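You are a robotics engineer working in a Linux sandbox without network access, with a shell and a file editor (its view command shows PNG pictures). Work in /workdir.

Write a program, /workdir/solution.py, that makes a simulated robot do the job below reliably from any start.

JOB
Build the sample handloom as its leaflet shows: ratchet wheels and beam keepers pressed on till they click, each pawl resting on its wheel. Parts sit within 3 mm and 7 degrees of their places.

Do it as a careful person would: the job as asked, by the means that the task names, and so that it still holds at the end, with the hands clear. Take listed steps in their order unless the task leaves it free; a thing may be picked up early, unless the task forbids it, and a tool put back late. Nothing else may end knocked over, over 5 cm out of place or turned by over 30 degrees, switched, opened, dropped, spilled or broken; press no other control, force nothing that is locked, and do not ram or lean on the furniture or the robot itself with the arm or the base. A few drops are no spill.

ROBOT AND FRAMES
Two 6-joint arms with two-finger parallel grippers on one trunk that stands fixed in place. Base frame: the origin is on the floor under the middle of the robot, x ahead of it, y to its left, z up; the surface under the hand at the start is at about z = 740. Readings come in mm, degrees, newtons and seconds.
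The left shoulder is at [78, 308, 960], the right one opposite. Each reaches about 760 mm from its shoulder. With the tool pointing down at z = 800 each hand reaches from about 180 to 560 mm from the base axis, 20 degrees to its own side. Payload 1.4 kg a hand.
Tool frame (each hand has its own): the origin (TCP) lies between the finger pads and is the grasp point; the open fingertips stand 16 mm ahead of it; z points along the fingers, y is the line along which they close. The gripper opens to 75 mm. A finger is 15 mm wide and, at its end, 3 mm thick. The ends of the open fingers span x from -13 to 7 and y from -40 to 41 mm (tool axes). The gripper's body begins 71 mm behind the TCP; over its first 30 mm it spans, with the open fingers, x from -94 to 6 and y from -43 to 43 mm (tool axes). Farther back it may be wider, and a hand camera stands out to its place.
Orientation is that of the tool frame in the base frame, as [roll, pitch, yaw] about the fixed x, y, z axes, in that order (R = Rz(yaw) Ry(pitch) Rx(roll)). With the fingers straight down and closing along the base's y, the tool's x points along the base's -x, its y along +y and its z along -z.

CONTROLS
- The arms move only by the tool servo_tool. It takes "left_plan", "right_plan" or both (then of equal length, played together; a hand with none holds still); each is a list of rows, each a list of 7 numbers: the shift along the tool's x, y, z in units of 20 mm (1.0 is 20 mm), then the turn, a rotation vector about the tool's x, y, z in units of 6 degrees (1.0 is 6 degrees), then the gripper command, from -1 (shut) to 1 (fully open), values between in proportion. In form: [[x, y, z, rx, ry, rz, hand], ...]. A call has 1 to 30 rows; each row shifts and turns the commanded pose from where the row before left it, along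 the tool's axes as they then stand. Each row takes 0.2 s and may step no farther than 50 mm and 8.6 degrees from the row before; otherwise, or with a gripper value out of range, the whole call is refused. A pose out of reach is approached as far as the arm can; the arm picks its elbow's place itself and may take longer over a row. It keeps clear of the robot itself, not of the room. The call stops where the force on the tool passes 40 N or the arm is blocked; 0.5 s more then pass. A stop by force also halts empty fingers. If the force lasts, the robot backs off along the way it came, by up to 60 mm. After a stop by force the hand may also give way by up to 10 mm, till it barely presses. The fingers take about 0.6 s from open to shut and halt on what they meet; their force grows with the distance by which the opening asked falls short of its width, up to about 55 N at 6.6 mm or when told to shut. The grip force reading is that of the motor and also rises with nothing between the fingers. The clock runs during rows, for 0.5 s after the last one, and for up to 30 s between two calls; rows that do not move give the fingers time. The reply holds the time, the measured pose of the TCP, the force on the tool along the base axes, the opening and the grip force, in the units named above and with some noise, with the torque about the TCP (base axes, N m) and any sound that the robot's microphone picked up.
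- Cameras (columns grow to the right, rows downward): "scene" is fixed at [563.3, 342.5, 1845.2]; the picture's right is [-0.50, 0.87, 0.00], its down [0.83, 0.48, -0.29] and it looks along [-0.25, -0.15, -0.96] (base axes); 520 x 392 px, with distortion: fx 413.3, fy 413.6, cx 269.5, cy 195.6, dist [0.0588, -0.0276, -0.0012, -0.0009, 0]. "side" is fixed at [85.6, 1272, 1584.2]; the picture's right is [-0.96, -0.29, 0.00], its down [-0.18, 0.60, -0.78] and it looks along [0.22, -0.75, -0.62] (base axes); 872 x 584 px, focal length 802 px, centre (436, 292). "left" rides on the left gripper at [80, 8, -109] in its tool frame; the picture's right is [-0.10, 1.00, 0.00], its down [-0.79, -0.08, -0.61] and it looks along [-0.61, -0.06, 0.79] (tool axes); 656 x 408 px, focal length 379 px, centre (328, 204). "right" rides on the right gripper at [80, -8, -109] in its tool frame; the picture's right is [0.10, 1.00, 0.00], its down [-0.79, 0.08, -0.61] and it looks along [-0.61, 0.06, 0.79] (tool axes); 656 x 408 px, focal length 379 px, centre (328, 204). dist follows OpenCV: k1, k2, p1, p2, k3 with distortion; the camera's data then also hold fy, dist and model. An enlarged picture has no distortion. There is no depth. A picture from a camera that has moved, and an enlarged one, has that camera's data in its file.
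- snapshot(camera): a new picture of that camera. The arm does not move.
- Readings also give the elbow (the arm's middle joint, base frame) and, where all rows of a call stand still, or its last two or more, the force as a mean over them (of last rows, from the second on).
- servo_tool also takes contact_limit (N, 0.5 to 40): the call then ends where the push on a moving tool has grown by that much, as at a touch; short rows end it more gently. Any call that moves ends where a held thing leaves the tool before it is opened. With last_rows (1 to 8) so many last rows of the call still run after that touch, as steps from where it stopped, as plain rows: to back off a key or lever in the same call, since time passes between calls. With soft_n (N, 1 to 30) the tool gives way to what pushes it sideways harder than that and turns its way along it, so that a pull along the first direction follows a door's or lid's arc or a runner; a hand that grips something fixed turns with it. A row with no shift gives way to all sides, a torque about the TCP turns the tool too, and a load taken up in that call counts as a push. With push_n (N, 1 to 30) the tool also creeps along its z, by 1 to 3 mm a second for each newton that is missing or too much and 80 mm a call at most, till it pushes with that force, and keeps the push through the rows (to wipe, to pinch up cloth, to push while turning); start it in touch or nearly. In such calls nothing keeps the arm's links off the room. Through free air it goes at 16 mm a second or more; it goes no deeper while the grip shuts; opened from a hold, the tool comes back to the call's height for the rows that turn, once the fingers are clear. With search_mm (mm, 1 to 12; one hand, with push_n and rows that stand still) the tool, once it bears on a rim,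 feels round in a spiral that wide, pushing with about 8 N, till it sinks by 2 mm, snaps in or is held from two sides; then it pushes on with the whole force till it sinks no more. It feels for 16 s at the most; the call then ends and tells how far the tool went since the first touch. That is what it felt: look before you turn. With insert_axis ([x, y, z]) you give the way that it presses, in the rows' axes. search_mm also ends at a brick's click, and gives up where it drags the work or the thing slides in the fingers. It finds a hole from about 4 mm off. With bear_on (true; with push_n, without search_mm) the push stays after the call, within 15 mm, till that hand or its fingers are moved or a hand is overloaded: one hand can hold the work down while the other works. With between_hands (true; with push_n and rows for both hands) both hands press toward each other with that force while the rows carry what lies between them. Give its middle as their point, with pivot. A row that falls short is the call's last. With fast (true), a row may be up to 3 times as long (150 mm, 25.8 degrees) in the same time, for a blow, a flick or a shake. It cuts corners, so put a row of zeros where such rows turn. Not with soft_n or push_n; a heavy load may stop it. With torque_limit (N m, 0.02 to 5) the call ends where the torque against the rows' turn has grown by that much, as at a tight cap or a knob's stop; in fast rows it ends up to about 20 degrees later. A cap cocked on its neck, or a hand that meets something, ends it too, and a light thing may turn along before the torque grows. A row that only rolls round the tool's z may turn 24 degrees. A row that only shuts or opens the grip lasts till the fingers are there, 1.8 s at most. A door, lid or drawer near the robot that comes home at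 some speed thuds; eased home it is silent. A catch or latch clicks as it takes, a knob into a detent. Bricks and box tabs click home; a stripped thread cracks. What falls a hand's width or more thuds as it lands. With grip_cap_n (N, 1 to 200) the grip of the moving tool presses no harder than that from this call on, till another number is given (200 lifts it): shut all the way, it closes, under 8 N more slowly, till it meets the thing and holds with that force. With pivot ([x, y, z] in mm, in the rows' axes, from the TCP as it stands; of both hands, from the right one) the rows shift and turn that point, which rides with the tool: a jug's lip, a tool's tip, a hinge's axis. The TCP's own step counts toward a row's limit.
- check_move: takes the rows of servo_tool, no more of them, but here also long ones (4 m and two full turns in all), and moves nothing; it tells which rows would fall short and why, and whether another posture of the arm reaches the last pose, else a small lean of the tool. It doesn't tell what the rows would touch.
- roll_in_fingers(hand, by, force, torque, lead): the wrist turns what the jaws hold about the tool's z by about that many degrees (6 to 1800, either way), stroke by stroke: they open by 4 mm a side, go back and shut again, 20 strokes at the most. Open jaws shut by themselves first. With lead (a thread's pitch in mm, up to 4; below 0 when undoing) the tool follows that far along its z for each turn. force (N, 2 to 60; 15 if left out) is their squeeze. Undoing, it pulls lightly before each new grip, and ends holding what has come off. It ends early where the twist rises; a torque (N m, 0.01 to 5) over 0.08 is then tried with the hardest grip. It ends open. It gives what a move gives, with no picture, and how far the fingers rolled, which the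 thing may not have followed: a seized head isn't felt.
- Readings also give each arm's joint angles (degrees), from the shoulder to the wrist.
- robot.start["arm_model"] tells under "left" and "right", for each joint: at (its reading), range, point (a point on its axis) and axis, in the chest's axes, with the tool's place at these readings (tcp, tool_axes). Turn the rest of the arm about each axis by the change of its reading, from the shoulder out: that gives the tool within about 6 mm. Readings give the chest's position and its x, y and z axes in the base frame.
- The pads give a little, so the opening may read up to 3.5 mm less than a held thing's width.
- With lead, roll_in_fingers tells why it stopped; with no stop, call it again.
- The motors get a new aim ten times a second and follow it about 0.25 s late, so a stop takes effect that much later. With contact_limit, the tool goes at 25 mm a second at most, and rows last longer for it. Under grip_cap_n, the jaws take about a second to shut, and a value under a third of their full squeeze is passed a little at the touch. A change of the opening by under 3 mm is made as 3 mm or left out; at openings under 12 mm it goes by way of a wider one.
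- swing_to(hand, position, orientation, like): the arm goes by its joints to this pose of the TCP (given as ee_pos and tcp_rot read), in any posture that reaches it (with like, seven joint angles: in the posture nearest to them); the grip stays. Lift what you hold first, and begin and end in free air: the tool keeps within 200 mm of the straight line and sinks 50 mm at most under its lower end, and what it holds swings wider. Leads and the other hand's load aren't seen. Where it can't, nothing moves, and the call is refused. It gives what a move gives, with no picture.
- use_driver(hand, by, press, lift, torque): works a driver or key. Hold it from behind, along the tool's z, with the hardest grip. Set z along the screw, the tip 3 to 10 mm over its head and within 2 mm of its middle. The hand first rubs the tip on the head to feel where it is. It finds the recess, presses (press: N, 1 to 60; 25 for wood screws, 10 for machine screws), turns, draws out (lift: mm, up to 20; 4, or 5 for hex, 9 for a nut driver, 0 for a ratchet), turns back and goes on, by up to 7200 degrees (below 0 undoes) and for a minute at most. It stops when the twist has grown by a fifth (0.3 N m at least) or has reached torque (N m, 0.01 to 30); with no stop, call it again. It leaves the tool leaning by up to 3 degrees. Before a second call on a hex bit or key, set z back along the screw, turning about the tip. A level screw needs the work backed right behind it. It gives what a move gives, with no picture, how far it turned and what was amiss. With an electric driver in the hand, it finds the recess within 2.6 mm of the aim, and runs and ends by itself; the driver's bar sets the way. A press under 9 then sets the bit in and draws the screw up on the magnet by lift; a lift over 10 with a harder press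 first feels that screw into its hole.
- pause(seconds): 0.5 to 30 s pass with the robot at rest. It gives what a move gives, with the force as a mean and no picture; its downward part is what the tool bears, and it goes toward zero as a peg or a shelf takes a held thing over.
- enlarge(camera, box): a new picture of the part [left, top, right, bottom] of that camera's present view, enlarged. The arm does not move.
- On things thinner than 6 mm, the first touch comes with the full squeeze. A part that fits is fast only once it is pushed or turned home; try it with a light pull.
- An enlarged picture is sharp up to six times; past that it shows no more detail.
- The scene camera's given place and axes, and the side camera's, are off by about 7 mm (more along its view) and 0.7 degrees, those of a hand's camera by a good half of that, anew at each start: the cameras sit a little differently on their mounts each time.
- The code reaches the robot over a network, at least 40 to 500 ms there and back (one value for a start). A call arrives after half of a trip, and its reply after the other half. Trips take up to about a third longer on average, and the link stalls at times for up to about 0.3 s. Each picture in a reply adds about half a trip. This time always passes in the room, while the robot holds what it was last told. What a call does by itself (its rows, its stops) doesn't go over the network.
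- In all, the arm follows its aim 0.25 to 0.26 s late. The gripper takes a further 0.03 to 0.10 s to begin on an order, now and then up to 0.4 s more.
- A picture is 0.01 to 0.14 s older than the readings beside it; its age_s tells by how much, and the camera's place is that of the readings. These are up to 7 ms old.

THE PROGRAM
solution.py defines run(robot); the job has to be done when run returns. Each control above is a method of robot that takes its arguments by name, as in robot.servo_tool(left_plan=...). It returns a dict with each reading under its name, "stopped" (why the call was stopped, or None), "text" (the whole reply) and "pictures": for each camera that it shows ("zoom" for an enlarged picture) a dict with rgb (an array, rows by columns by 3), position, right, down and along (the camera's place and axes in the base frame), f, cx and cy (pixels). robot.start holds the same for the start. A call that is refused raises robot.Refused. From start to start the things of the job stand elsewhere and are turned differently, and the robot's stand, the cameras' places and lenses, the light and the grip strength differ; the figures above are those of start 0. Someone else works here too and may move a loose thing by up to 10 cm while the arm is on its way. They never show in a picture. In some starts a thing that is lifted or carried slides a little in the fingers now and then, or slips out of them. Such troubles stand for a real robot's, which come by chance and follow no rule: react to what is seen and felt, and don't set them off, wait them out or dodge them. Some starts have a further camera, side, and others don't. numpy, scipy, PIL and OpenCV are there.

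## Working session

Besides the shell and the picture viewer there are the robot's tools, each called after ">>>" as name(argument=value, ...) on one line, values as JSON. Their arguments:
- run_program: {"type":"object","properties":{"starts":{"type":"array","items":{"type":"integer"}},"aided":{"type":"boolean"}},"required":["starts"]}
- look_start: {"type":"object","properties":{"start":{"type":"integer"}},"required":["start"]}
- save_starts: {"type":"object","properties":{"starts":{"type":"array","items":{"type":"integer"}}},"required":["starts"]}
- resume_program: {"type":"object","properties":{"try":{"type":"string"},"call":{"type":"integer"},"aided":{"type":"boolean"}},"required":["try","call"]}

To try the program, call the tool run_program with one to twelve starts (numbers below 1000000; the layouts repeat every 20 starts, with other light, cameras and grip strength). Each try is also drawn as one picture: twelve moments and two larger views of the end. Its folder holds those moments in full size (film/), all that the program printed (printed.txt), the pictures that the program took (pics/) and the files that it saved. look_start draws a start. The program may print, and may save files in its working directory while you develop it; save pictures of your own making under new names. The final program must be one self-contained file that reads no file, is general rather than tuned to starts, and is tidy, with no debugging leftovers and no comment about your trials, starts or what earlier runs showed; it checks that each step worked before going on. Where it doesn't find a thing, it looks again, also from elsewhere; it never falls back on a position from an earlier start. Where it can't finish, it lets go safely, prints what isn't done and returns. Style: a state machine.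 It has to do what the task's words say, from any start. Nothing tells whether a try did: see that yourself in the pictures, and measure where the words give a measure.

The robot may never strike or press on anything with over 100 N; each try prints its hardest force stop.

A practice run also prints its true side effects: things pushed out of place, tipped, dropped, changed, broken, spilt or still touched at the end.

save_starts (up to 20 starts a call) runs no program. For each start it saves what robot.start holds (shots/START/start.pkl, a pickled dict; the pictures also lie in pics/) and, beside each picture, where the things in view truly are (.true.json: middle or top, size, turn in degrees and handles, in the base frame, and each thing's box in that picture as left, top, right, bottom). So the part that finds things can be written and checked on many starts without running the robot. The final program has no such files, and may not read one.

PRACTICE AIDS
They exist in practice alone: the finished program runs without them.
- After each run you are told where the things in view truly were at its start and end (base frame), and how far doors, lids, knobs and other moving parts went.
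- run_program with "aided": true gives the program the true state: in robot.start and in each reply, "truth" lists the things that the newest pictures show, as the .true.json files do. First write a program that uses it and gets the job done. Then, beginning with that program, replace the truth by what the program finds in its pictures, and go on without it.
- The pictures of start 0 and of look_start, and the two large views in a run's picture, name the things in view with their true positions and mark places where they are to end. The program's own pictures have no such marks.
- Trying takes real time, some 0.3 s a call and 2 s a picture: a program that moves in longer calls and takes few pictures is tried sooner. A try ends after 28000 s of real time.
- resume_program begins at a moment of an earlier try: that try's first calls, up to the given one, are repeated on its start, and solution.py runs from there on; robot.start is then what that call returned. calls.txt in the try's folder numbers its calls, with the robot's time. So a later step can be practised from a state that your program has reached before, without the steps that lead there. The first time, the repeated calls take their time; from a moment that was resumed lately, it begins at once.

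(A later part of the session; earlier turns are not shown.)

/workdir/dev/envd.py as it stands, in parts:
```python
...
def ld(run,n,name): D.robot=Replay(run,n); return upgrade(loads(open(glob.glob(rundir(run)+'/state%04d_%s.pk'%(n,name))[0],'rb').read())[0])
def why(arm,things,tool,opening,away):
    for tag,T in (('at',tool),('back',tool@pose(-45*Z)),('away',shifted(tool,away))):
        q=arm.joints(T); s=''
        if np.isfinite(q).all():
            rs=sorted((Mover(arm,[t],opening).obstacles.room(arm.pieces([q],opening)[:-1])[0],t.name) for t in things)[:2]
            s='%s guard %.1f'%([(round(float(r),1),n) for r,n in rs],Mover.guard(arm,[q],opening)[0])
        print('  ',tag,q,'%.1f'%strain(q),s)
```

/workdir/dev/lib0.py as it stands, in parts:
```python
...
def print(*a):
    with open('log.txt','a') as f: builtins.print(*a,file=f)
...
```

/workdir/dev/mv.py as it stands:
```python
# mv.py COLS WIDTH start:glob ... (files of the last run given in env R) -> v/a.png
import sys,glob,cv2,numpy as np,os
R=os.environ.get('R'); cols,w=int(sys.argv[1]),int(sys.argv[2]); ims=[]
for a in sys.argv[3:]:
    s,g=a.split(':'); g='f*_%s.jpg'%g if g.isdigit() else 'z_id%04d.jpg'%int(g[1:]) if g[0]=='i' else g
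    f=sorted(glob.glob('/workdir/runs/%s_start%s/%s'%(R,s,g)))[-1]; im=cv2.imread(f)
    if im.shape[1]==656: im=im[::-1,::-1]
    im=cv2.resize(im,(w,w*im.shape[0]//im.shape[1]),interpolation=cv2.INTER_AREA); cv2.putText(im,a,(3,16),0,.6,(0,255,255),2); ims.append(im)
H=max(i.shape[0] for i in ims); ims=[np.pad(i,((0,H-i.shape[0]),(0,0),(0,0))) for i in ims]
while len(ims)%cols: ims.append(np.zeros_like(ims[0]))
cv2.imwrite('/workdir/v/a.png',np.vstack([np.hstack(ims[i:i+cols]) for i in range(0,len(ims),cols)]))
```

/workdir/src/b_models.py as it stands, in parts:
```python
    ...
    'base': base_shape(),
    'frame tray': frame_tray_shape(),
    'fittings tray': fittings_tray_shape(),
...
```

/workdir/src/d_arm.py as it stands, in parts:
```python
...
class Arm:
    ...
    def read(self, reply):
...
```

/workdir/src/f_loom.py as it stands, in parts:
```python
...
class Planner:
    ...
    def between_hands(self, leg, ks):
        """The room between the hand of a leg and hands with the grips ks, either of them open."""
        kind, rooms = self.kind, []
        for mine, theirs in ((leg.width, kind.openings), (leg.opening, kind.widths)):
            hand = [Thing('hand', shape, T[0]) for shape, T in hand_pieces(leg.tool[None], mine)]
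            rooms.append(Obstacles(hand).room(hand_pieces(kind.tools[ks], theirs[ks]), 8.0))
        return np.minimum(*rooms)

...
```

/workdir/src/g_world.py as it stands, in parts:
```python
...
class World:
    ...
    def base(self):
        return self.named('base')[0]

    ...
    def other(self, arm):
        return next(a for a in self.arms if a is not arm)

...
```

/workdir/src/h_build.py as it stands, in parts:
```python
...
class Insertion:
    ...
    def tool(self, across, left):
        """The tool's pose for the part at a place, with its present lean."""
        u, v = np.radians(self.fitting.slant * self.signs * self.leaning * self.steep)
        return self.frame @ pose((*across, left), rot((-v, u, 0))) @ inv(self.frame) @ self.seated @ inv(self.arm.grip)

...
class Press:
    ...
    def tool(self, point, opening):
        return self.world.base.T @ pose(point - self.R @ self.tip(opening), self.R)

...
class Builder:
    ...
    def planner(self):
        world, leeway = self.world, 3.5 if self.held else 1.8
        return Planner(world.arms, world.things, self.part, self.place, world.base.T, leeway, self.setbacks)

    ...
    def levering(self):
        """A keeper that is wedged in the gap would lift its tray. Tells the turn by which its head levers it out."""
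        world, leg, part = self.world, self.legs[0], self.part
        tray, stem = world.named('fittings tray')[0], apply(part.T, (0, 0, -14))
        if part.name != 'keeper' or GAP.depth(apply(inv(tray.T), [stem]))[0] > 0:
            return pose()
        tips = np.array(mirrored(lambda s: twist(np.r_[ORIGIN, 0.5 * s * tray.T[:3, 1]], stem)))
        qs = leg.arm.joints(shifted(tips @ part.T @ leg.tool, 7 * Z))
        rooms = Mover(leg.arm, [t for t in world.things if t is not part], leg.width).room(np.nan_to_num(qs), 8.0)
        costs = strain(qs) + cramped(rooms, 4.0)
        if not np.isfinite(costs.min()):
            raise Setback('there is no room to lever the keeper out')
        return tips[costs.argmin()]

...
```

```bash
cd /workdir && awk '$1<=70' runs/049_start58/log.txt | cut -c1-210 | sed 's/fittings tray/ft/; s/frame tray/frt/' | head -90
```

```text
0 == rise  clock 0 real 0
4 == survey  clock 11 real 4
5    fit 1  sc 178 cam [ 0. -0.  0.] 0.0 | ft 0.87/254 [-1.2  0.5  2. ] 0.7 | cloth beam 0.93/71 [-0.8  0.7  0.9] 0.7 | warp beam 0.79/103  | shuttle 0.80/54  | wheel 0.68/25  | wheel 0.72/25  | pawl
5    fit 2  sc 81 cam [ 0. -0.  0.] 0.0 | ft 0.57/252 [-1.4 -1.2  1.8] 0.7 | cloth beam 0.18/74 [-1.  -1.3  1.4] 0.7 | warp beam 0.18/104  | shuttle 0.38/56  | wheel 0.14/28  | wheel 0.19/27  | pawl 
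5    fit 3  sc 40 cam [ 0. -0.  0.] 0.0 | ft 0.21/262 [-5.3  1.9 11. ] 0.5 | cloth beam 0.13/68 [-5.4  2.8 10.7] 0.5 | warp beam 0.04/98  | shuttle 0.17/54  | wheel 0.30/27  | wheel 0.31/26  | pawl 0
5    fit 4  sc 86 cam [ 0. -0.  0.] 0.0 | ft 0.57/260 [-2.9 14.8  3.3] 0.4 | cloth beam 0.05/73 [-2.7 14.8  3.3] 0.4 | warp beam 0.16/109  | shuttle 0.55/56  | wheel 0.30/27  | wheel 0.28/25  | pawl 
5    fit 5  sc 95 cam [ 0. -0.  0.] 0.0 | base 1.00/260 [ 0.7 -2.7 -1. ] 0.9 0.1s
5    fit 6  sc 54 cam [ 0. -0.  0.] 0.0 | base 0.68/260 [-4.  -0.1 -0.8] 0.7 0.1s
5    fit 7  sc 52 cam [ 0. -0.  0.] 0.0 | base 0.67/260 [-4.  -0.2  0.2] 0.7 0.1s
5    fit 8  sc 47 cam [ 0. -0.  0.] 0.0 | base 0.52/260 [-0.8  5.7 -9. ] 2.1 0.1s
5    fit 9  sc 223 cam [ 0. -0.  0.] 0.0 | frt 0.77/262 [-1.4 -3.  -4.7] 0.7 | plain side 0.89/133 [-1.9 -2.6 -5.8] 0.7 | pinned side 0.88/144  | rail 0.83/66  | rail 0.77/62  | heddle 0.98/61  | post 0.
5    fit 10  sc 101 cam [ 0. -0.  0.] 0.0 | frt 0.61/260 [-1.6 -0.9 -1. ] 1.4 | plain side 0.33/113 [-2.1  0.3  1.4] 1.4 | pinned side 0.17/121  | rail 0.59/68  | rail 0.29/70  | heddle 0.04/73  | post 0
5    fit 11  sc 82 cam [ 0. -0.  0.] 0.0 | frt 0.45/257 [-4.2  2.3  0.3] 1.2 | plain side 0.21/120 [-4.5  4.6 -0.4] 1.2 | pinned side 0.29/131  | rail 0.10/72  | rail 0.36/73  | heddle 0.16/76  | post 0.
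5    fit 12  sc 108 cam [ 0. -0.  0.] 0.0 | frt 0.44/265 [-10.3  -4.5  -3.5] 6.5 | plain side 0.36/128 [-21.8  -2.3  -2.7] 6.5 | pinned side 0.37/145  | rail 0.51/70  | rail 0.49/65  | heddle 0.77/61  | 
5    fit 13  sc 46 cam [ 0. -0.  0.] 0.0 | leaflet 1.00/126 [-4.8  0.5  6.1] 1.0 0.0s
5    fit 14  sc 17 cam [ 0. -0.  0.] 0.0 | leaflet 0.53/101 [ 2.5 -5.1 -3.5] 0.2 0.1s
5    fit 15  sc 17 cam [ 0. -0.  0.] 0.0 | leaflet 0.50/120 [ 11.1 -10.1   2.3] 1.0 0.0s
5    fit 16  sc 11 cam [ 0. -0.  0.] 0.0 | leaflet 0.32/113 [5.  1.4 0.8] 0.6 0.0s
8    fit 17  sc 867 cam [ 10.1 -15.9   9.6] 1.2 | ft 0.83/765 [-3.3  0.1  0. ] 0.2 | base 0.98/882 [-3.9  1.   0. ] 0.0 | frt 0.87/760  | leaflet 0.97/181  | trunk 0.76/183  1.6s
8 == calibrate  clock 11 real 22
10    fit 18  sc 42 cam [-4.2  0.7  9.8] 0.4 | finger 0.97/64 [0. 0. 0.] 0.0 | finger 0.97/63 [0. 0. 0.] 0.0 0.2s
10    fit 19  sc 165 cam [ -0.2 -19.3  -0.3] 6.2 | base 0.98/140 [0. 0. 0.] 0.0 | frt 0.75/153 [ 0. -0.  0.] 0.0 | plain side 0.83/150  | pinned side 0.90/145  1.3s
12    fit 20  sc 81 cam [-4.2  0.6  9.7] 0.5 | finger 0.92/128 [0. 0. 0.] 0.0 | finger 0.96/126 [0. 0. 0.] 0.0 0.2s
12    fit 21  sc 171 cam [ 2.4 -3.  -2.2] 0.8 | base 0.99/145 [0. 0. 0.] 0.0 | frt 0.85/151 [ 0. -0.  0.] 0.0 | plain side 0.86/110  | pinned side 0.92/156  0.6s
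14    fit 22  sc 127 cam [-4.1  0.4  9.8] 0.5 | finger 0.93/192 [0. 0. 0.] 0.0 | finger 0.96/192 [0. 0. 0.] 0.0 0.3s
14    fit 23  sc 206 cam [ 0.6  0.8 -2.7] 0.6 | ft 0.77/146 [0. 0. 0.] 0.0 | base 0.96/156 [0. 0. 0.] 0.0 | frt 0.84/147  | cloth beam 0.80/61  | warp beam 0.78/18  | plain side 0.92/83  | pin
16    fit 24  sc 167 cam [-4.1  0.3  9.7] 0.6 | finger 0.95/256 [0. 0. 0.] 0.0 | finger 0.92/256 [0. 0. 0.] 0.0 0.5s
16    fit 25  sc 145 cam [-0.6 -0.6 -0.4] 0.2 | base 0.98/54 [0. 0. 0.] 0.0 | frt 0.78/146 [ 0. -0.  0.] 0.0 | plain side 0.87/155  | pinned side 0.92/152  1.2s
19    fit 26  sc 40 cam [-0.8 -2.8  1.7] 0.1 | finger 0.90/58 [0. 0. 0.] 0.0 | finger 0.95/57 [0. 0. 0.] 0.0 0.1s
19    fit 27  sc 180 cam [  2.4 -22.8   1.4] 4.3 | ft 0.84/152 [0. 0. 0.] 0.0 | base 0.79/143 [0. 0. 0.] 0.0 | frt 0.98/54  | cloth beam 0.75/149  | warp beam 0.93/150  0.9s
21    fit 28  sc 81 cam [-0.7 -2.8  1.7] 0.1 | finger 0.93/116 [0. 0. 0.] 0.0 | finger 0.96/114 [0. 0. 0.] 0.0 0.3s
21    fit 29  sc 211 cam [1.6 1.6 1.3] 0.5 | ft 0.75/151 [0. 0. 0.] 0.0 | base 0.98/147 [0. 0. 0.] 0.0 | frt 0.94/72  | cloth beam 0.69/155  | warp beam 0.88/147  | plain side 0.64/25  | pinne
21    SETBACK the right camera does not show the things
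21 == recover  clock 44 real 47
25 == rise  clock 50 real 49
28 == survey  clock 58 real 51
29    fit 30  sc 179 cam [ 0. -0.  0.] 0.0 | ft 0.88/255 [-1.   1.2  1.2] 0.3 | cloth beam 0.94/70 [-0.9  1.2  1.3] 0.3 | warp beam 0.79/103  | shuttle 0.80/54  | wheel 0.72/25  | wheel 0.76/25  | pa
29    fit 31  sc 83 cam [ 0. -0.  0.] 0.0 | ft 0.54/256 [-2.6 -3.9  1.9] 0.4 | cloth beam 0.18/73 [-1.9 -3.9  1.8] 0.4 | warp beam 0.19/100  | shuttle 0.61/56  | wheel 0.14/28  | wheel 0.19/27  | paw
29    fit 32  sc 50 cam [ 0. -0.  0.] 0.0 | ft 0.30/260 [-20.4   1.7  -6.2] 2.0 | cloth beam 0.17/66 [-20.9   5.3  -6.3] 2.0 | warp beam 0.03/97  | shuttle 0.26/54  | wheel 0.33/27  | wheel 0.23/26  
29    fit 33  sc 86 cam [ 0. -0.  0.] 0.0 | ft 0.56/261 [-3.8 12.3  4.8] 0.3 | cloth beam 0.03/72 [-3.9 12.3  4.4] 0.3 | warp beam 0.18/107  | shuttle 0.50/56  | wheel 0.23/26  | wheel 0.32/25  | paw
29    fit 34  sc 95 cam [ 0. -0.  0.] 0.0 | base 1.00/259 [ 0.5 -2.1  0.4] 0.9 0.2s
29    fit 35  sc 50 cam [ 0. -0.  0.] 0.0 | base 0.60/260 [-0.5  3.  -4.4] 0.5 0.1s
29    fit 36  sc 50 cam [ 0. -0.  0.] 0.0 | base 0.60/260 [-0.3  2.8 -4. ] 0.5 0.2s
29    fit 37  sc 42 cam [ 0. -0.  0.] 0.0 | base 0.44/259 [-2.5  3.7 -3.4] 0.1 0.2s
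29    fit 38  sc 228 cam [ 0. -0.  0.] 0.0 | frt 0.80/264 [-3.  -1.5  2.7] 0.4 | plain side 0.89/133 [-3.2 -1.6  3.1] 0.4 | pinned side 0.88/144  | rail 0.85/66  | rail 0.77/62  | heddle 0.97/61  | post 
29    fit 39  sc 103 cam [ 0. -0.  0.] 0.0 | frt 0.54/260 [-1.8 11.4  0.7] 1.4 | plain side 0.33/113 [-1.7 12.6  3.3] 1.4 | pinned side 0.34/122  | rail 0.79/70  | rail 0.23/70  | heddle 0.03/73  | post 
29    fit 40  sc 82 cam [ 0. -0.  0.] 0.0 | frt 0.42/260 [-4.2  2.5 -2.4] 1.7 | plain side 0.25/120 [-4.   5.4 -2.3] 1.7 | pinned side 0.30/127  | rail 0.11/70  | rail 0.32/73  | heddle 0.12/76  | post 0
29    fit 41  sc 88 cam [ 0. -0.  0.] 0.0 | frt 0.37/260 [13.5 -6.6 -6.9] 1.0 | plain side 0.26/131 [14.9 -6.9 -5.5] 1.0 | pinned side 0.41/138  | rail 0.48/60  | rail 0.43/60  | heddle 0.51/59  | post 0
29    fit 42  sc 45 cam [ 0. -0.  0.] 0.0 | leaflet 0.96/127 [-5.2  0.3  1.2] 1.2 0.1s
29    fit 43  sc 14 cam [ 0. -0.  0.] 0.0 | leaflet 0.86/103 [10.2 -3.3 -8.3] 6.0 0.2s
29    fit 44  sc 15 cam [ 0. -0.  0.] 0.0 | leaflet 0.39/119 [ 8.  -1.4  1.4] 1.3 0.1s
29    fit 45  sc 11 cam [ 0. -0.  0.] 0.0 | leaflet 0.34/116 [ 1.3 -6.4 -6.4] 3.2 0.1s
32    fit 46  sc 863 cam [ 1.  18.7  0.4] 0.1 | ft 0.83/760 [ 0.5 18.3  0. ] 0.1 | base 0.98/874 [ 0.3 19.5  0. ] 0.0 | frt 0.87/758  | leaflet 0.97/180  | trunk 0.92/155  4.5s
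32 == calibrate  clock 58 real 84
34    fit 47  sc 42 cam [-4.1  0.6  9.8] 0.4 | finger 0.94/64 [0. 0. 0.] 0.0 | finger 0.98/64 [0. 0. 0.] 0.0 0.2s
34    fit 48  sc 88 cam [-0.4  0.3 -0.2] 0.8 | base 0.76/140 [-0.  0.  0.] 0.0 | frt 0.39/148 [-0. -0.  0.] 0.0 | plain side 0.28/144  | pinned side 0.44/144  1.3s
36    fit 49  sc 81 cam [-4.   0.6  9.7] 0.5 | finger 0.94/128 [0. 0. 0.] 0.0 | finger 0.96/126 [0. 0. 0.] 0.0 0.4s
36    fit 50  sc 95 cam [-0.5 -1.3  0.4] 0.9 | base 0.41/133 [-0.  0.  0.] 0.0 | frt 0.50/151 [-0. -0.  0.] 0.0 | plain side 0.70/122  | pinned side 0.55/155  1.3s
38    fit 51  sc 128 cam [-4.   0.3  9.7] 0.5 | finger 0.95/192 [0. 0. 0.] 0.0 | finger 0.97/192 [0. 0. 0.] 0.0 0.5s
38    fit 52  sc 120 cam [ 0.8  3.6 -2.7] 0.6 | ft 0.81/141 [0. 0. 0.] 0.0 | base 0.67/157 [-0.  0.  0.] 0.0 | frt 0.48/148  | cloth beam 0.62/34  | plain side 0.08/127  | pinned side 0.34/152
40    fit 53  sc 166 cam [-4.   0.3  9.6] 0.6 | finger 0.95/256 [0. 0. 0.] 0.0 | finger 0.94/252 [0. 0. 0.] 0.0 0.6s
40    fit 54  sc 64 cam [1.  1.2 2.1] 0.7 | base 0.36/33 [-0.  0.  0.] 0.0 | frt 0.29/146 [-0. -0.  0.] 0.0 | plain side 0.48/154  | pinned side 0.46/150  1.1s
43    fit 55  sc 43 cam [-0.7 -2.8  1.7] 0.2 | finger 0.98/58 [0. 0. 0.] 0.0 | finger 0.96/57 [0. 0. 0.] 0.0 0.2s
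43    fit 56  sc 91 cam [3.3 3.1 1.1] 1.0 | ft 0.48/150 [0. 0. 0.] 0.0 | base 0.59/152 [-0.  0.  0.] 0.0 | frt 0.93/80  | cloth beam 0.24/126  | warp beam 0.19/52  | pinned side 0.40/5  1.6s
45    fit 57  sc 84 cam [-0.6 -2.8  1.7] 0.2 | finger 0.97/116 [0. 0. 0.] 0.0 | finger 0.96/114 [0. 0. 0.] 0.0 0.3s
45    fit 58  sc 125 cam [ 0.9  3.6 -4. ] 0.9 | ft 0.59/149 [0. 0. 0.] 0.0 | base 0.71/147 [-0.  0.  0.] 0.0 | frt 0.92/76  | cloth beam 0.31/156  | warp beam 0.24/148  | plain side 0.83/30  |
47    fit 59  sc 126 cam [-0.6 -2.9  1.8] 0.2 | finger 0.97/174 [0. 0. 0.] 0.0 | finger 0.98/171 [0. 0. 0.] 0.0 0.5s
47    fit 60  sc 133 cam [3.5 2.  4.8] 1.1 | ft 0.44/143 [0. 0. 0.] 0.0 | base 0.71/161 [-0.  0.  0.] 0.0 | frt 0.80/153  | cloth beam 0.21/144  | warp beam 0.13/147  | plain side 0.71/17  | p
49 == lay_out  clock 104 real 116
49    PLAN plain side 1.7 [('left', 'place')]
49    PLAN pinned side 0.9 [('left', 'place')]
49    PLAN post 0.6 [('left', 'place')]
49    PLAN post 0.9 [('left', 'place')]
49    PLAN rail 0.1 [('left', 'place')]
49    PLAN rail 1.7 [('left', 'place')]
49    PLAN cloth beam 7.7 [('right', 'pass'), ('left', 'place')]
49    PLAN warp beam 7.9 [('right', 'pass'), ('left', 'place')]
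49    PLAN wheel 9.5 [('right', 'pass'), ('left', 'place')]
49    PLAN wheel 8.0 [('right', 'pass'), ('left', 'place')]
49    PLAN keeper 0.7 [('left', 'place')]
49    PLAN keeper 1.0 [('left', 'place')]
49    PLAN keeper 1.3 [('left', 'place')]
49    PLAN keeper 2.4 [('left', 'place')]
49    PLAN pawl 7.3 [('right', 'pass'), ('left', 'place')]
49    PLAN pawl 7.3 [('right', 'pass'), ('left', 'place')]
49    PLAN heddle 0.1 [('left', 'place')]
49    PLAN shuttle 1.0 [('left', 'place')]
49    EFFORT [328.7 323.4] 97 59.9
49    PLAN plain side 1.7 [('left', 'place')]
49    PLAN pinned side 1.7 [('left', 'place')]
```

```bash
cd /workdir && cat src/c_vision.py | sed -n 1,262p
```

```text
# ---------------------------------------------------------------- seeing

class Thing:
    """A shape with a pose in the base frame; holder is the tray or base that it rests on."""

    def __init__(self, name, shape, T, holder=None):
        self.name, self.shape, self.T, self.holder = name, shape, T, holder


class View:
    """A picture with the pose T of its camera (x right, y down, z ahead). screens holds what hides things in it alone."""

    def __init__(self, picture, T):
        self.T, self.f, self.screens = T, picture['f'], []
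        self.centre = np.array([picture['cx'], picture['cy']]) - 0.5
        self.rgb = cv2.GaussianBlur(picture['rgb'].astype(np.float32), (0, 0), 0.7)
        self.size = np.array(self.rgb.shape[1::-1])

    @property
    def eye(self):
        return self.T[:3, 3]

    def project(self, points):
        local = (np.asarray(points, float) - self.eye) @ self.T[:3, :3]
        return self.centre + self.f * local[..., :2] / np.maximum(local[..., 2:], 1.0), local[..., 2]

    def rays(self, pixels):
        flat_part = (np.asarray(pixels, float) - self.centre) / self.f
        return np.concatenate([flat_part, np.ones_like(flat_part[..., :1])], -1) @ self.T[:3, :3].T

    def on_level(self, pixels, z):
        rays = self.rays(pixels)
        return self.eye + rays * (z - self.eye[2]) / rays[..., 2:]

    def shows(self, pixels, border=3):
        return ((pixels > border) & (pixels < self.size - 1 - border)).all(-1)

    def sample(self, pixels):
        return cv2.remap(self.rgb, pixels.astype(np.float32), None, cv2.INTER_LINEAR,
                         borderMode=cv2.BORDER_REPLICATE)


def cast(eye, rays, things, grow=lambda thing: 0.0):
    """For each ray: where it first meets one of the things, and the colour there."""
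    nearest, colours = np.full(len(rays), np.inf), np.zeros(len(rays), int)
    ways = unit(rays)
    for thing in things:
        R = thing.T[:3, :3]
        local_eye = (eye - thing.T[:3, 3]) @ R
        to_middle = R @ (thing.shape.middle - local_eye)
        near = np.flatnonzero(to_middle @ to_middle - (ways @ to_middle) ** 2 < (thing.shape.reach + 3) ** 2)
        if len(near):
            at, solid = thing.shape.hit(local_eye, rays[near] @ R, grow(thing))
            closer = (at < nearest[near]) & (at > 0)
            nearest[near[closer]] = at[closer]
            colours[near[closer]] = np.array([s.colour for s in thing.shape.solids])[solid[closer]]
    return nearest, colours


def chroma(rgb):
    """Hue and saturation as two numbers that shadows hardly change."""
    logs = np.log(rgb + 6.0)
    return logs[..., 1:] - logs[..., :1]


def likeness(rgb, colour):
    """From 0 to 1: how well rgb fits a colour of the palette."""
    model = PALETTE[colour]
    off = chroma(rgb) - model[..., :2]
    first = (off * model[..., 2:4]).sum(-1)
    second = (off * model[..., 4:6]).sum(-1)
    return np.exp(-0.5 * (first ** 2 + second ** 2))


def vote(rgb, colour):
    """The likeness of each pixel of a picture to a colour; a pale or a dark one must stand out as such, too."""
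    light = np.log((rgb.mean(2) + 5) / (np.median(rgb.mean(2)) + 5))
    return likeness(rgb, colour) * (np.clip(4 * SHADES[colour] * light - 0.6, 0, 1) if colour in SHADES else 1)


class Freedom:
    """An uncertain motion of some things and views; each column of basis is one sigma of it."""

    def __init__(self, members, pivot, shift, tilt, axes=np.eye(3)):
        self.members, self.pivot = list(members), np.array(pivot, float)
        sigmas = np.r_[np.broadcast_to(shift, 3), np.radians(np.broadcast_to(tilt, 3))]
        self.basis, self.moved = (np.kron(np.eye(2), axes) * sigmas)[:, sigmas > 0], np.zeros(6)

    def since(self, T):
        """Counts the motion from a pose of the first member."""
        self.moved = untwist(self.members[0].T @ inv(T), self.pivot)
        return self

    @property
    def amounts(self):
        return np.linalg.pinv(self.basis) @ self.moved

    def move(self, amounts):
        motion, self.moved = twist(self.basis @ amounts, self.pivot), self.moved + self.basis @ amounts
        for member in self.members:
            member.T = motion @ member.T

    def speeds(self, points):
        """How each point moves with each column: points by 3 by columns."""
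        arms = (points - self.pivot)[:, None, :]
        return (self.basis[:3].T + np.cross(self.basis[3:].T, arms)).transpose(0, 2, 1)


class Marks:
    """Points on the edges of one thing that a view shows, and the edges found across them."""

    PEAKS = 6

    def __init__(self, view, thing, scene, most):
        self.view, self.thing, self.scene = view, thing, scene + view.screens
        points, tangents = thing.shape.outline(apply(inv(thing.T), view.eye))
        points, tangents = apply(thing.T, points), tangents @ thing.T[:3, :3].T
        pixels, depth = view.project(points)
        ahead = view.project(points + 0.1 * tangents)[0] - pixels
        pace = np.linalg.norm(ahead, axis=1) * 10 * thing.shape.spacing
        keep = np.flatnonzero((depth > 40) & view.shows(pixels) & (pace > 0.25 * thing.shape.spacing * view.f / depth))
        keep = keep[(keep * 0.618034) % 1 < pace[keep] / 4]
        keep = keep[(keep * 0.414214) % 1 < 3 * most / max(len(keep), 1)]
        first = cast(view.eye, points[keep] - view.eye, self.scene, lambda t: -0.1 if t is thing else t.shape.fringe)[0]
        keep = keep[first > 1 - 1.0 / depth[keep]]
        keep = keep[(keep * 0.732051) % 1 < most / max(len(keep), 1)]
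        self.points, self.pixels, self.depth = points[keep], pixels[keep], depth[keep]
        self.tangent = unit(ahead[keep]) if len(keep) else ahead[keep]
        self.normal = self.tangent[:, ::-1] * [-1, 1]
        self.noise = np.hypot(0.6, 0.2 * view.f / self.depth)

    def pull(self):
        """Pixels across the edge for each mm that a point moves."""
        back = -(self.normal * (self.pixels - self.view.centre)).sum(1, keepdims=True)
        return np.hstack([self.normal * self.view.f, back]) / self.depth[:, None] @ self.view.T[:3, :3].T

    def slopes(self, freedoms):
        pull, columns = self.pull(), []
        for freedom in freedoms:
            sign = (self.thing in freedom.members) - (self.view in freedom.members)
            columns.append(sign * np.einsum('ni,nik->nk', pull, freedom.speeds(self.points)))
        return np.hstack(columns)

    def search(self, reach):
        """Finds the likeliest edges up to so many pixels to either side of each point."""
        view, reach = self.view, reach.astype(int)[:, None] + 4
        steps = np.arange(-reach.max(), reach.max() + 1)
        line = self.pixels[:, None] + steps[:, None] * self.normal[:, None]
        rgb = sum(view.sample(line + k * self.tangent[:, None]) for k in (-3, -1, 1, 3)) / 4
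        change = np.linalg.norm(rgb[:, 2:] - rgb[:, :-2], axis=2)
        strength = (change / (rgb[:, 1:-1].mean(2) + 30))[:, 2:-2]
        left, middle, right = change[:, 1:-3], change[:, 2:-2], change[:, 3:-1]
        weight = strength ** 2 / (strength ** 2 + 0.07 ** 2) * (0.7 + 0.3 * np.minimum(strength / 0.4, 1))
        weight *= (middle > left) & (middle >= right) & view.shows(line[:, 3:-3]) & (np.abs(steps[3:-3]) < reach - 2)
        self.sides = [cast(view.eye, view.rays(self.pixels + k * self.normal), self.scene)[1] for k in (-2.5, 2.5)]
        for colours, beside in zip(self.sides, (rgb[:, :-6], rgb[:, 6:])):
            weight *= 0.12 + 0.88 * likeness(beside, colours[:, None])
        offset = steps[3:-3] + 0.5 * (left - right) / np.minimum(left - 2 * middle + right, -1e-3)
        best = np.argsort(-weight * (1.3 - np.abs(steps[3:-3]) / reach), axis=1)[:, :self.PEAKS]
        self.offsets, self.weights = (np.take_along_axis(a, best, 1) for a in (offset, weight))


class Fit:
    """Moves the freedoms till the things' edges lie on the edges in the views.

    scene holds everything that may hide an edge; support tells afterwards, for each thing, the share
    of its edge points that found an edge, and count how many of them were in view."""

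    ALIKE = 5.0

    def __init__(self, views, things, scene, freedoms, starts=48, most=260):
        self.freedoms = freedoms
        self.cuts = np.cumsum([0] + [f.basis.shape[1] for f in freedoms])
        self.amounts, self.spread = np.concatenate([f.amounts for f in freedoms]), np.eye(self.cuts[-1])
        self.support, self.count, self.score = dict.fromkeys(things, 0.0), dict.fromkeys(things, 0), 0.0
        for scale, tries in ((1.0, starts), (0.25, starts // 4), (0.0, 0)):
            self.marks = [m for m in (Marks(v, t, scene, most) for v in views for t in things) if len(m.points)]
            if self.marks:
                self.settle(scale, tries + 1)

    def settle(self, scale, tries):
        slopes = [m.slopes(self.freedoms) for m in self.marks]
        for marks, J in zip(self.marks, slopes):
            doubt = np.linalg.norm(J, axis=1)
            marks.search(np.clip(3 * scale * np.maximum(doubt, np.percentile(doubt, 85)) + 4 * marks.noise.mean(), 5, 110))
        J = np.vstack(slopes)
        offsets, weights, noise = (np.concatenate([getattr(m, a) for m in self.marks]).astype(np.float32)
                                   for a in ('offsets', 'weights', 'noise'))
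        doubt = scale * np.linalg.norm(J, axis=1)

        def match(steps, width):
            miss = offsets - (steps @ J.T).astype(np.float32)[:, :, None]
            near = weights * np.exp(-0.5 * np.minimum((miss / width[:, None].astype(np.float32)) ** 2, 50))
            total = near.sum(2)
            merit = np.log1p(near.max(2) / 0.15).sum(1) / self.ALIKE - 0.5 * ((self.amounts + steps) ** 2).sum(1)
            return (near * miss).sum(2) / (total + 1e-9), total / (total + 0.15), merit

        steps = np.random.default_rng(0).normal(size=(8 * tries, J.shape[1])) * scale
        steps = steps[np.argsort(-match(steps, noise + 0.3 * doubt)[2])[:tries]]
        steps[0] = 0
        for stage, share in enumerate((0.35, 0.25, 0.18, 0.12, 0.08, 0.05, 0.03, 0.015, 0, 0, 0)):
            width = 1.3 * noise + share * doubt
            miss, trust, merit = match(steps, width)
            if stage in (4, 7):
                best = np.argsort(-merit)[:max(1, len(steps) // 2)]
                steps, miss, trust = steps[best], miss[best], trust[best]
            weighted = (trust / (self.ALIKE * (0.7 * width) ** 2))[:, None, :] * J.T
            firm = weighted @ J + np.eye(J.shape[1])
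            steps = steps + np.linalg.solve(firm, weighted @ miss[:, :, None] - (self.amounts + steps)[:, :, None])[..., 0]
        miss, trust, merit = match(steps, 1.3 * noise)
        best = merit.argmax()
        self.amounts, self.spread, self.score = self.amounts + steps[best], np.linalg.inv(firm[best]), merit[best]
        for freedom, amounts in zip(self.freedoms, np.split(steps[best], self.cuts[1:-1])):
            freedom.move(amounts)
        cuts = np.cumsum([len(m.points) for m in self.marks])[:-1]
        for marks, misses, trusts in zip(self.marks, np.split(miss[best], cuts), np.split(trust[best], cuts)):
            marks.miss, marks.trust = misses, trusts
        for thing in self.support:
            found = np.concatenate([m.trust > 0.55 for m in self.marks if m.thing is thing] + [[]])
            self.support[thing], self.count[thing] = found.sum() / max(len(found), 1), len(found)

    def share(self, things):
        """The support of some things together."""
        return sum(self.support[t] * self.count[t] for t in things) / max(sum(self.count[t] for t in things), 1)

    def shares(self, thing, least):
        """The support of a thing in each view that shows at least so many of its edge points."""
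        return {m.view: (m.trust > 0.55).mean() for m in self.marks if m.thing is thing and len(m.trust) >= least}


def stencil(group, T, eye, level, cell, half):
    """The colours of a group of shapes at the pose T, as the eye sees them against a level, round T."""
    labels = np.zeros((2 * half + 1, 2 * half + 1), np.uint8)
    solids = [(apply(T @ local, s.corners), s.colour) for shape, local in group for s in shape.solids]
    for corners, colour in sorted(solids, key=lambda s: s[0][:, 2].max()):
        cells = ((eye + (corners - eye) * (level - eye[2]) / (corners[:, 2:] - eye[2]) - T[:3, 3])[:, :2] / cell + half)
        cv2.fillConvexPoly(labels, cv2.convexHull((cells * 8).astype(np.int32)), int(colour), shift=3)
    return labels


def hunt(view, group, screens, centre, span, cell, yaws, count):
    """Scores and poses of the likeliest places, by its colours, of a group of shapes that stands level.

    It is sought up to span from centre in x and y, wherever the screens don't hide the view."""
    corners = np.vstack([apply(local, shape.corners) for shape, local in group])
    half = int(1.25 * np.linalg.norm(corners, axis=1).max() / cell) + 4
    level = centre[2] + corners[:, 2].mean()
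    steps = [cell * np.arange(-n, n + 1) for n in (np.array(span) / cell).astype(int) + half]
    points = np.stack(np.broadcast_arrays(centre[0] + steps[0], centre[1] + steps[1][:, None], level), -1)
    pixels, depth = view.project(points)
    seen = view.shows(pixels) & (depth > 40)
    seen[seen] = cast(view.eye, points[seen] - view.eye, screens, lambda t: max(t.shape.fringe, 0))[0] > 1
    rgb = view.sample(pixels)
    colours = {s.colour for shape, _ in group for s in shape.solids} - {ANY, METAL}
    votes = {c: ((vote(rgb, c) - 0.4) * seen).astype(np.float32) for c in colours}
    found = []
    for yaw in yaws:
        labels = stencil(group, flat(*centre, yaw), view.eye, level, cell, half)
        rim = cv2.dilate(labels, np.ones((3, 3), np.uint8), iterations=3) * (labels == 0)
        score, total = 0.0, 0.0
        for colour in colours:
            for sign, cells in ((1, labels == colour), (-2, rim == colour)):
```

```bash
cd /workdir && awk '$1>=450 && $1<=480' runs/049_start57/log.txt | cut -c1-230 | sed 's/fittings tray/ft/; s/frame tray/frt/' | head -20; cat > dev/t.py <<'EOF'
exec(open('/workdir/dev/envd.py').read())
b=ld('049_start57',470,'plan'); w=b.world; h=b.held; p=b.planner()
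print(h.arm.name,h.arm.q, h.tool.round(2), h.fits, h.opening, b.legs[0].tool.round(2), [(l.arm.name,l.ending) for l in b.legs])
for a in w.arms: print(a.name,np.isfinite(p.last_costs[a]).sum(), p.last_costs[a].min())
taker=w.other(h.arm); costs=p.costs+p.last_costs[taker]; ks=np.argsort(costs)[:200]; r=p.between_hands(h,ks); print(np.sort(r)[-10:], np.isfinite(costs).sum())
ks=np.flatnonzero(np.isfinite(costs)); r=p.between_hands(h,ks); print(np.sort(r)[-10:], (r>1).sum())
EOF
python3 dev/t.py
```

```text
450 == check rail clock 733 real 604
453    fit 75  sc 587 cam [0.3 0.4 1. ] 0.3 | rail 0.99/396 [ 0.8 -0.3  0.2] 0.6 | base 0.97/238 [ 0.1 -0.1  0. ] 0.0 | frt 0.91/407  | plain side 0.92/181  | pinned side 0.95/312  | post 0.97/184  | post 0.96/256  | rail 0
453    placed 0.9 0.6
453    play plai[-0.4  0.  -0. ] pinn[-0.4 -0.  -0. ] post[ 0.1  0.  -0. ] post[ 0.1 -0.2 -0. ] rail[-0.4 -0.8  0.2]
453 == choose rail clock 733 real 607
453 == plan cloth beam clock 733 real 607
453    PLAN cloth beam 4.3 [('left', 'place')]
453 == spot cloth beam clock 733 real 608
457    fit 76  sc 187 cam [ 2.4  1.5 -1.8] 0.3 | cloth beam 0.94/156 [-3.  -2.9 -0.8] 1.6 | ft 0.81/159 [-1.4 -0.3  0. ] 0.3 | base 0.98/106  | plain side 0.97/119  | rail 0.97/123  0.2s
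460    fit 77  sc 180 cam [0.1 0.5 0.9] 0.2 | cloth beam 0.92/157 [-1.5  0.3 -2. ] 0.5 | ft 0.69/159 [-0.  -0.2  0. ] 0.1 | base 0.99/104  | plain side 0.96/113  | rail 0.98/115  0.2s
462    fit 78  sc 178 cam [-0.5 -0.3 -0.4] 0.1 | cloth beam 0.90/149 [-1.   0.6 -1.3] 0.2 | ft 0.80/159 [0.2 0.1 0. ] 0.0 | base 0.98/105  | plain side 0.95/108  | rail 0.99/110  0.2s
462 == grasp cloth beam clock 757 real 617
469 == weigh cloth beam clock 768 real 623
470    fit 79  sc 150 cam [ 1.4 -1.  -2.4] 0.6 | ft 0.79/52 [-0.4  0.6  0. ] 0.3 | base 0.88/104 [0.2 0.  0. ] 0.1 | plain side 0.97/122  | rail 0.99/117  | cloth beam 0.97/104 [ 6.  -2.   4.2] 0.6 0.2s
470 == plan cloth beam clock 768 real 624
470    PLAN cloth beam inf []
470    SETBACK there is no way to bring the cloth beam to its place
470 == recover cloth beam clock 768 real 626
475    fit 80  sc 172 cam [0. 0. 0.] 0.0 | ft 0.89/249 [ 0.7 -4.   0. ] 0.0 | warp beam 0.87/134 [ 0.7 -4.   0. ] 0.0 | shuttle 0.69/42  | wheel 0.92/26  | pawl 1.00/36  | pawl 0.98/64  | keeper 0.00/5  | keeper 1.00/34
476    fit 81  sc 307 cam [0. 0. 0.] 0.0 | base 0.84/255 [0.5 0.2 0. ] 0.0 | plain side 0.68/241 [0.5 0.3 0. ] 0.0 | pinned side 0.95/261  | rail 0.95/159  | rail 0.90/153  | post 0.95/37  | post 0.81/31  0.3s
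left [ -63.9   39.1   93.5   63.6    8.3 -112.7] [[  1.   -0.   -0.  -25.6]
 [ -0.   -0.9   0.3  -1.4]
 [ -0.   -0.3  -0.9   2.7]
 [  0.    0.    0.    1. ]] True 44.0 [[  1.   -0.   -0.  -25.6]
 [ -0.   -0.9   0.3  -1.4]
 [ -0.   -0.3  -0.9   2.7]
 [  0.    0.    0.    1. ]] [('left', 'place')]
left 270 0.4533679562180261
right 0 inf
[-5.2 -5.2 -5.2 -5.  -5.  -4.7 -4.7 -3.  -2.5 -2.4] 0Traceback (most recent call last):
  File "/workdir/dev/t.py", line 6, in <module>
    ks=np.flatnonzero(np.isfinite(costs)); r=p.between_hands(h,ks); print(np.sort(r)[-10:], (r>1).sum())
                                             ~~~~~~~~~~~~~~~^^^^^^
  File "/workdir/src/f_loom.py", line 258, in between_hands
    rooms.append(Obstacles(hand).room(hand_pieces(kind.tools[ks], theirs[ks]), 8.0))
                 ~~~~~~~~~~~~~~~~~~~~^^^^^^^^^^^^^^^^^^^^^^^^^^^^^^^^^^^^^^^^^^^^^^
  File "/workdir/src/e_plan.py", line 44, in room
    for k in np.argsort(far.min(1)):
                        ~~~~~~~^^^
    return umr_minimum(a, axis, None, out, keepdims, initial, where)
ValueError: zero-size array to reduction operation minimum which has no identity
```

```bash
cd /workdir && cat > dev/t.py <<'EOF'
exec(open('/workdir/dev/envd.py').read())
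b0=ld('049_start57',462,'grasp'); l=b0.legs[0]; print(l.tool.round(2), l.end.round(2))
p0=b0.planner(); why(l.arm,p0.things,l.end@l.tool,l.opening,p0.out)
b=ld('049_start57',470,'plan'); w=b.world; h=b.held; p=b.planner()
for g in p.goals:
    T=g@h.tool
    if T[2,2]<-0.8: why(h.arm,p.things,T,h.opening,p.out); print()
print(w.base.T.round(2))
EOF
python3 dev/t.py;  R=049 python3 dev/mv.py 2 600 57:462 57:470
```

```text
[[  1.    0.    0.  -20. ]
 [  0.   -0.9   0.3  -3.1]
 [  0.   -0.3  -0.9   8.5]
 [  0.    0.    0.    1. ]] [[ -1.    0.    0.  367.6]
 [ -0.   -0.9  -0.3 180.6]
 [  0.   -0.3   0.9 802.6]
 [  0.    0.    0.    1. ]]
   at [-19.8  34.2  99.3  44.1   1.3  17.7] 0.0 [(3.3, 'rail'), (3.8, 'pinned side')] guard 16.0
   back [-19.8  30.1  94.6  52.9   1.3  17.7] 0.0 [(12.0, 'leaflet'), (12.4, 'rail')] guard 16.0
   away [-19.8  28.8  92.2  56.6   1.3  17.7] 0.0 [(12.0, 'leaflet'), (16.0, 'base')] guard 16.0
   at [-11.   32.8 105.5  35.  -18.3   9.3] 0.0 [(-5.6, 'pinned side'), (2.3, 'post')] guard 16.0
   back [ -8.7  27.8 102.2  44.  -18.4   6.9] 0.0 [(10.8, 'pinned side'), (11.4, 'post')] guard 16.0
   away [-11.   26.3  99.4  47.5 -18.3   9.4] 0.0 [(12.0, 'leaflet'), (16.0, 'base')] guard 16.0

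   at [-27.1  43.   88.   55.3  18.9  26.2] 0.0 [(-8.3, 'rail'), (2.4, 'pinned side')] guard 16.0
   back [-29.   40.9  81.3  64.7  18.6  28.2] 0.0 [(-1.9, 'rail'), (12.0, 'leaflet')] guard 16.0
   away [-27.1  37.7  81.7  66.9  18.9  26.2] 0.0 [(12.0, 'leaflet'), (16.0, 'base')] guard 16.0

   at [-19.4  35.2  98.7  43.1   1.2  17.1] 0.0 [(-4.0, 'pinned side'), (1.3, 'rail')] guard 16.0
   back [-19.4  30.9  94.3  51.8   1.2  17.1] 0.0 [(11.9, 'rail'), (12.0, 'leaflet')] guard 16.0
   away [-19.4  29.5  92.   55.4   1.2  17.1] 0.0 [(12.0, 'leaflet'), (16.0, 'base')] guard 16.0

[[ -0.   -1.    0.  367.3]
 [  1.   -0.    0.  265.4]
 [  0.    0.    1.  762. ]
 [  0.    0.    0.    1. ]]
```

View /workdir/v/a.png

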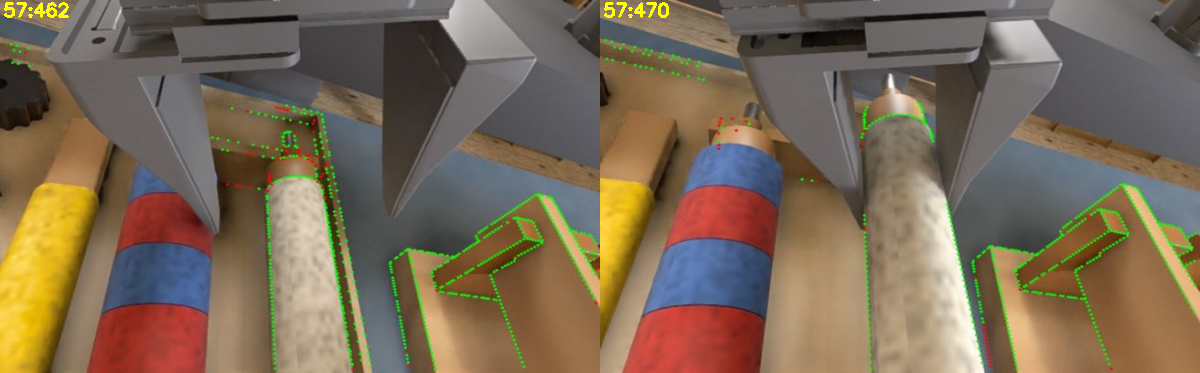

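```bash
cd /workdir && awk '$1>=1120' runs/049_start59/log.txt | grep -vE " fit | GUESS" | cut -c1-200 | head -40; echo; awk '$1>=660' runs/049_start52/log.txt | grep -vE " fit |GUESS| [LBC][0-9 ]|hover|measure|play" | cut -c1-170 | sed 's/clock.*//' | tr '\n' ';' | cut -c1-4500
```

```text
1120       C11 tip [ 0.2 -1.  -3.3] open 0.0 F [ 0.1 -3.8 10.6] off 38 5.2 True
1121       C5 tip [-0.9 -0.3 -2.1] open 0.0 F [-0.   7.   6.3] off 18 2.5 True
1122       C0 tip [ 0.8 -0.9 -1.2] open 0.0 F [ 0.2 -3.4  0.2] off 1 0.2 True
1123 == check keeper clock 1908 real 1515
1126    placed 0.5 1.1
1126    play plai[-0.1 -0.1  0. ] pinn[-0.2  0.  -0. ] post[ 0.2  0.2 -0. ] rail[-0.7  0.6 -0. ] clot[-0.8  0.2 -0. ] keep[0.  0.2 0.4]
1126 == choose keeper clock 1908 real 1518
1126 == plan keeper clock 1908 real 1518
1126    PLAN keeper 4.1 [('right', 'place')]
1126 == spot keeper clock 1908 real 1518
1130    SETBACK the keeper is not where it was
1130 == recover keeper clock 1921 real 1522
1134 == search keeper clock 1927 real 1524
1146    ident 7s [(57, 80), (37, 139), (33, 141)]
1146    EXAMINE ('0.37', 'from', array([ 401.4, -295.6,  766.7]), 'to', array([ 412. , -284.2,  784.7]), 'up', [0.16, 0.29, 0.94])
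1156    ident 8s [(35, 103), (52, 142), (49, 143)]
1156    EXAMINE ('0.37', 'from', array([ 259.8, -274.4,  779.8]), 'to', array([ 259.6, -273.2,  783.6]), 'up', [0.57, -0.13, 0.81])
1164    ident 7s [(30, 98), (13, 139), (66, 139)]
1164    EXAMINE ('0.35', 'from', array([ 324.8, -279.1,  779.8]), 'to', array([ 323. , -277.4,  781. ]), 'up', [0.75, -0.24, 0.61])
1184    EXAMINE ('0.00', 'from', array([173.8, -54.8, 762.5]), 'to', array([173.8, -54.8, 762.5]), 'up', [0.0, 0.0, 1.0])
1191    ident 5s [(17, 66), (98, 124), (76, 139)]
1191    EXAMINE ('0.21', 'from', array([101.6, 769.7, 753.3]), 'to', array([ 86.7, 802.6, 755.5]), 'up', [0.0, 0.72, 0.69])
1193    EXAMINE ('0.00', 'from', array([213.4, 389.2, 780.3]), 'to', array([213.4, 389.2, 780.3]), 'up', [0.88, 0.0, 0.47])
1194    EXAMINE ('0.00', 'from', array([ 192. , -270.2,  779.8]), 'to', array([ 192. , -270.2,  779.8]), 'up', [0.88, 0.0, 0.47])
1228    EXAMINE ('0.00', 'from', array([ 97.6, -89.2, 753.3]), 'to', array([ 97.6, -89.2, 753.3]), 'up', [0.88, 0.0, 0.47])
1239    ident 11s [(95, 96), (120, 128), (112, 128)]
1239    EXAMINE ('0.87', 'from', array([192.2, -43.1, 762.5]), 'to', array([172.6, -53.4, 752.6]), 'up', [0.02, -1.0, 0.03])
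1239 == plan keeper clock 2192 real 1702
1239    PLAN keeper inf []
1239    SETBACK there is no way to bring the keeper to its place
1239 == recover keeper clock 2192 real 1704
1243 == search keeper clock 2207 real 1708
1260    ident 7s [(91, 96), (123, 130), (120, 128)]
1260    EXAMINE ('0.90', 'from', array([173.4, -53.5, 752.6]), 'to', array([172.8, -53.4, 752.8]), 'up', [0.01, -1.0, 0.02])
1260 == plan keeper clock 2246 real 1736
1260    PLAN keeper inf []
1260    SETBACK there is no way to bring the keeper to its place
1260 == recover keeper clock 2246 real 1738
1264 == search keeper clock 2260 real 1741
1281    ident 8s [(92, 96), (119, 128), (116, 127)]

660 == check wheel ;663    placed 2.1 1.5;663 == choose wheel ;663 == plan keeper ;663    PLAN keeper 2.3 [('left', 'place')];663 == spot keeper ;667    SETBACK the keeper is not where it was;667 == recover keeper ;671 == search keeper ;688    ident 14s [(23, 52), (45, 57), (34, 68)];688    EXAMINE ('-0.06', 'from', array([ 238.4, -151.9,  767.2]), 'to', array([ 237.6, -163.8,  754. ]), 'up', [0.99, 0.09, -0.1]);701    ident 11s [(113, 116), (114, 141), (113, 141)];701    EXAMINE ('0.82', 'from', array([209.5, -43.2, 753. ]), 'to', array([208.4, -44.2, 752.9]), 'up', [-0.02, 1.0, 0.01]);701 == plan keeper ;701    PLAN keeper 10.8 [('right', 'pass'), ('left', 'place')];701 == spot keeper ;709 == grasp keeper ;716 == weigh keeper ;717 == plan keeper ;717    PLAN keeper 10.5 [('right', 'pass'), ('left', 'place')];717 == offer keeper ;719 == spot keeper ;726 == grasp keeper ;740 == weigh keeper ;741 == plan keeper ;741    PLAN keeper 0.3 [('left', 'place')];741 == carry keeper ;746 == insert keeper ;798     ATTEMPT keeper False;826     ATTEMPT keeper True;833 == release keeper ;835 == press keeper ;849    TEXT ['heard: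 snap'] {'stopped': None, 'heard': 'snap'};853 == check keeper ;856    placed 0.6 1.1;856 == choose keeper ;856 == plan keeper ;856    PLAN keeper 4.0 [('left', 'place')];856 == spot keeper ;863 == grasp keeper ;871    SETBACK the way is out of reach;871 == recover keeper ;878 == weigh keeper ;879 == plan keeper ;879    PLAN keeper 0.4 [('left', 'place')];879 == carry keeper ;882 == insert keeper ;907     ATTEMPT keeper True;917 == release keeper ;919 == press keeper ;933    TEXT ['heard: snap'] {'stopped': None, 'heard': 'snap'};937 == check keeper ;940    placed 0.8 0.5;940 == choose keeper ;940 == plan keeper ;940    PLAN keeper 6.7 [('left', 'place')];940 == spot keeper ;944    SETBACK the keeper is not where it was;944 == recover keeper ;948 == search keeper ;963    ident 10s [(76, 133), (74, 141), (90, 143)];963    EXAMINE ('0.57', 'from', array([ 414.2, -125. ,  767.1]), 'to', array([ 414.6, -123.4,  779. ]), 'up', [0.0, 0.05, -1.0]);971    ident 9s [(78, 134), (82, 141), (91, 142)];971    EXAMINE ('0.61', 'from', array([ 407.4, -115.1,  783.5]), 'to', array([ 414.5, -123.4,  779. ]), 'up', [-0.01, 0.03, -1.0]);971 == plan keeper ;971    PLAN keeper 11.2 [('right', 'pass'), ('left', 'place')];971 == spot keeper ;974 == grasp keeper ;983    SETBACK the fingers missed the keeper;983 == recover keeper ;988 == search keeper ;1001    ident 7s [(82, 139), (83, 141), (98, 141)];1001    EXAMINE ('0.61', 'from', array([ 413.6, -121.1,  778.6]), 'to', array([ 414.5, -123.4,  779.3]), 'up', [0.01, -0.04, -1.0]);1001 == plan keeper ;1001    PLAN keeper 12.0 [('right', 'pass'), ('left', 'place')];1001 == spot keeper ;1007 == grasp keeper ;1013    SETBACK the fingers missed the keeper;1013 == recover keeper ;1018 == search keeper ;1031    ident 14s [(80, 137), (83, 142), (99, 141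)];1031    EXAMINE ('0.60', 'from', array([ 412.9, -120.1,  778.6]), 'to', array([ 414.5, -123.5,  779. ]), 'up', [0.02, -0.04, -1.0]);1056    ident 18s [(45, 107), (47, 140), (50, 141)];1056    EXAMINE ('0.35', 'from', array([421.5, 485.2, 784. ]), 'to', array([421.8, 481.6, 783.7]), 'up', [0.01, -0.03, 1.0]);1058    EXAMINE ('0.00', 'from', array([188.7, 448.5, 758.8]), 'to', array([188.7, 448.5, 758.8]), 'up', [0.88, 0.0, 0.47]);1059    EXAMINE ('0.00', 'from', array([184. , 469.3, 784. ]), 'to', array([184. , 469.3, 784. ]), 'up', [0.0, 0.0, 1.0]);1069    ident 16s [(26, 119), (54, 143), (24, 139)];1069    EXAMINE ('0.24', 'from', array([ 270.3, -110.3,  779.8]), 'to', array([ 271.1, -112.2,  780.1]), 'up', [0.52, -0.79, 0.32]);1095    EXAMINE ('0.00', 'from', array([128.8, -84.4, 757. ]), 'to', array([128.8, -84.4, 757. ]), 'up', [0.0, 0.0, 1.0]);1096    EXAMINE ('0.00', 'from', array([100.9, -75.1, 747.5]), 'to', array([100.9, -75.1, 747.5]), 'up', [0.0, 1.0, 0.0]);1097    EXAMINE ('0.00', 'from', array([124.1,  16.9, 753.3]), 'to', array([124.1,  16.9, 753.3]), 'up', [0.88, 0.0, 0.47]);1104    ident 7s [(70, 139), (64, 146), (95, 143)];1104    EXAMINE ('0.52', 'from', array([ 413.3, -148.9,  783.5]), 'to', array([ 414.5, -123.6,  778.5]), 'up', [0.05, -0.07, -1.0]);1104    SETBACK the keeper is not to be found;1104 == recover keeper ;1108 == search keeper ;1120    ident 6s [(74, 139), (84, 141), (104, 140)];1120    EXAMINE ('0.60', 'from', array([ 412. , -120.2,  778.6]), 'to', array([ 414.5, -123.3,  779.4]), 'up', [0.01, -0.04, -1
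```

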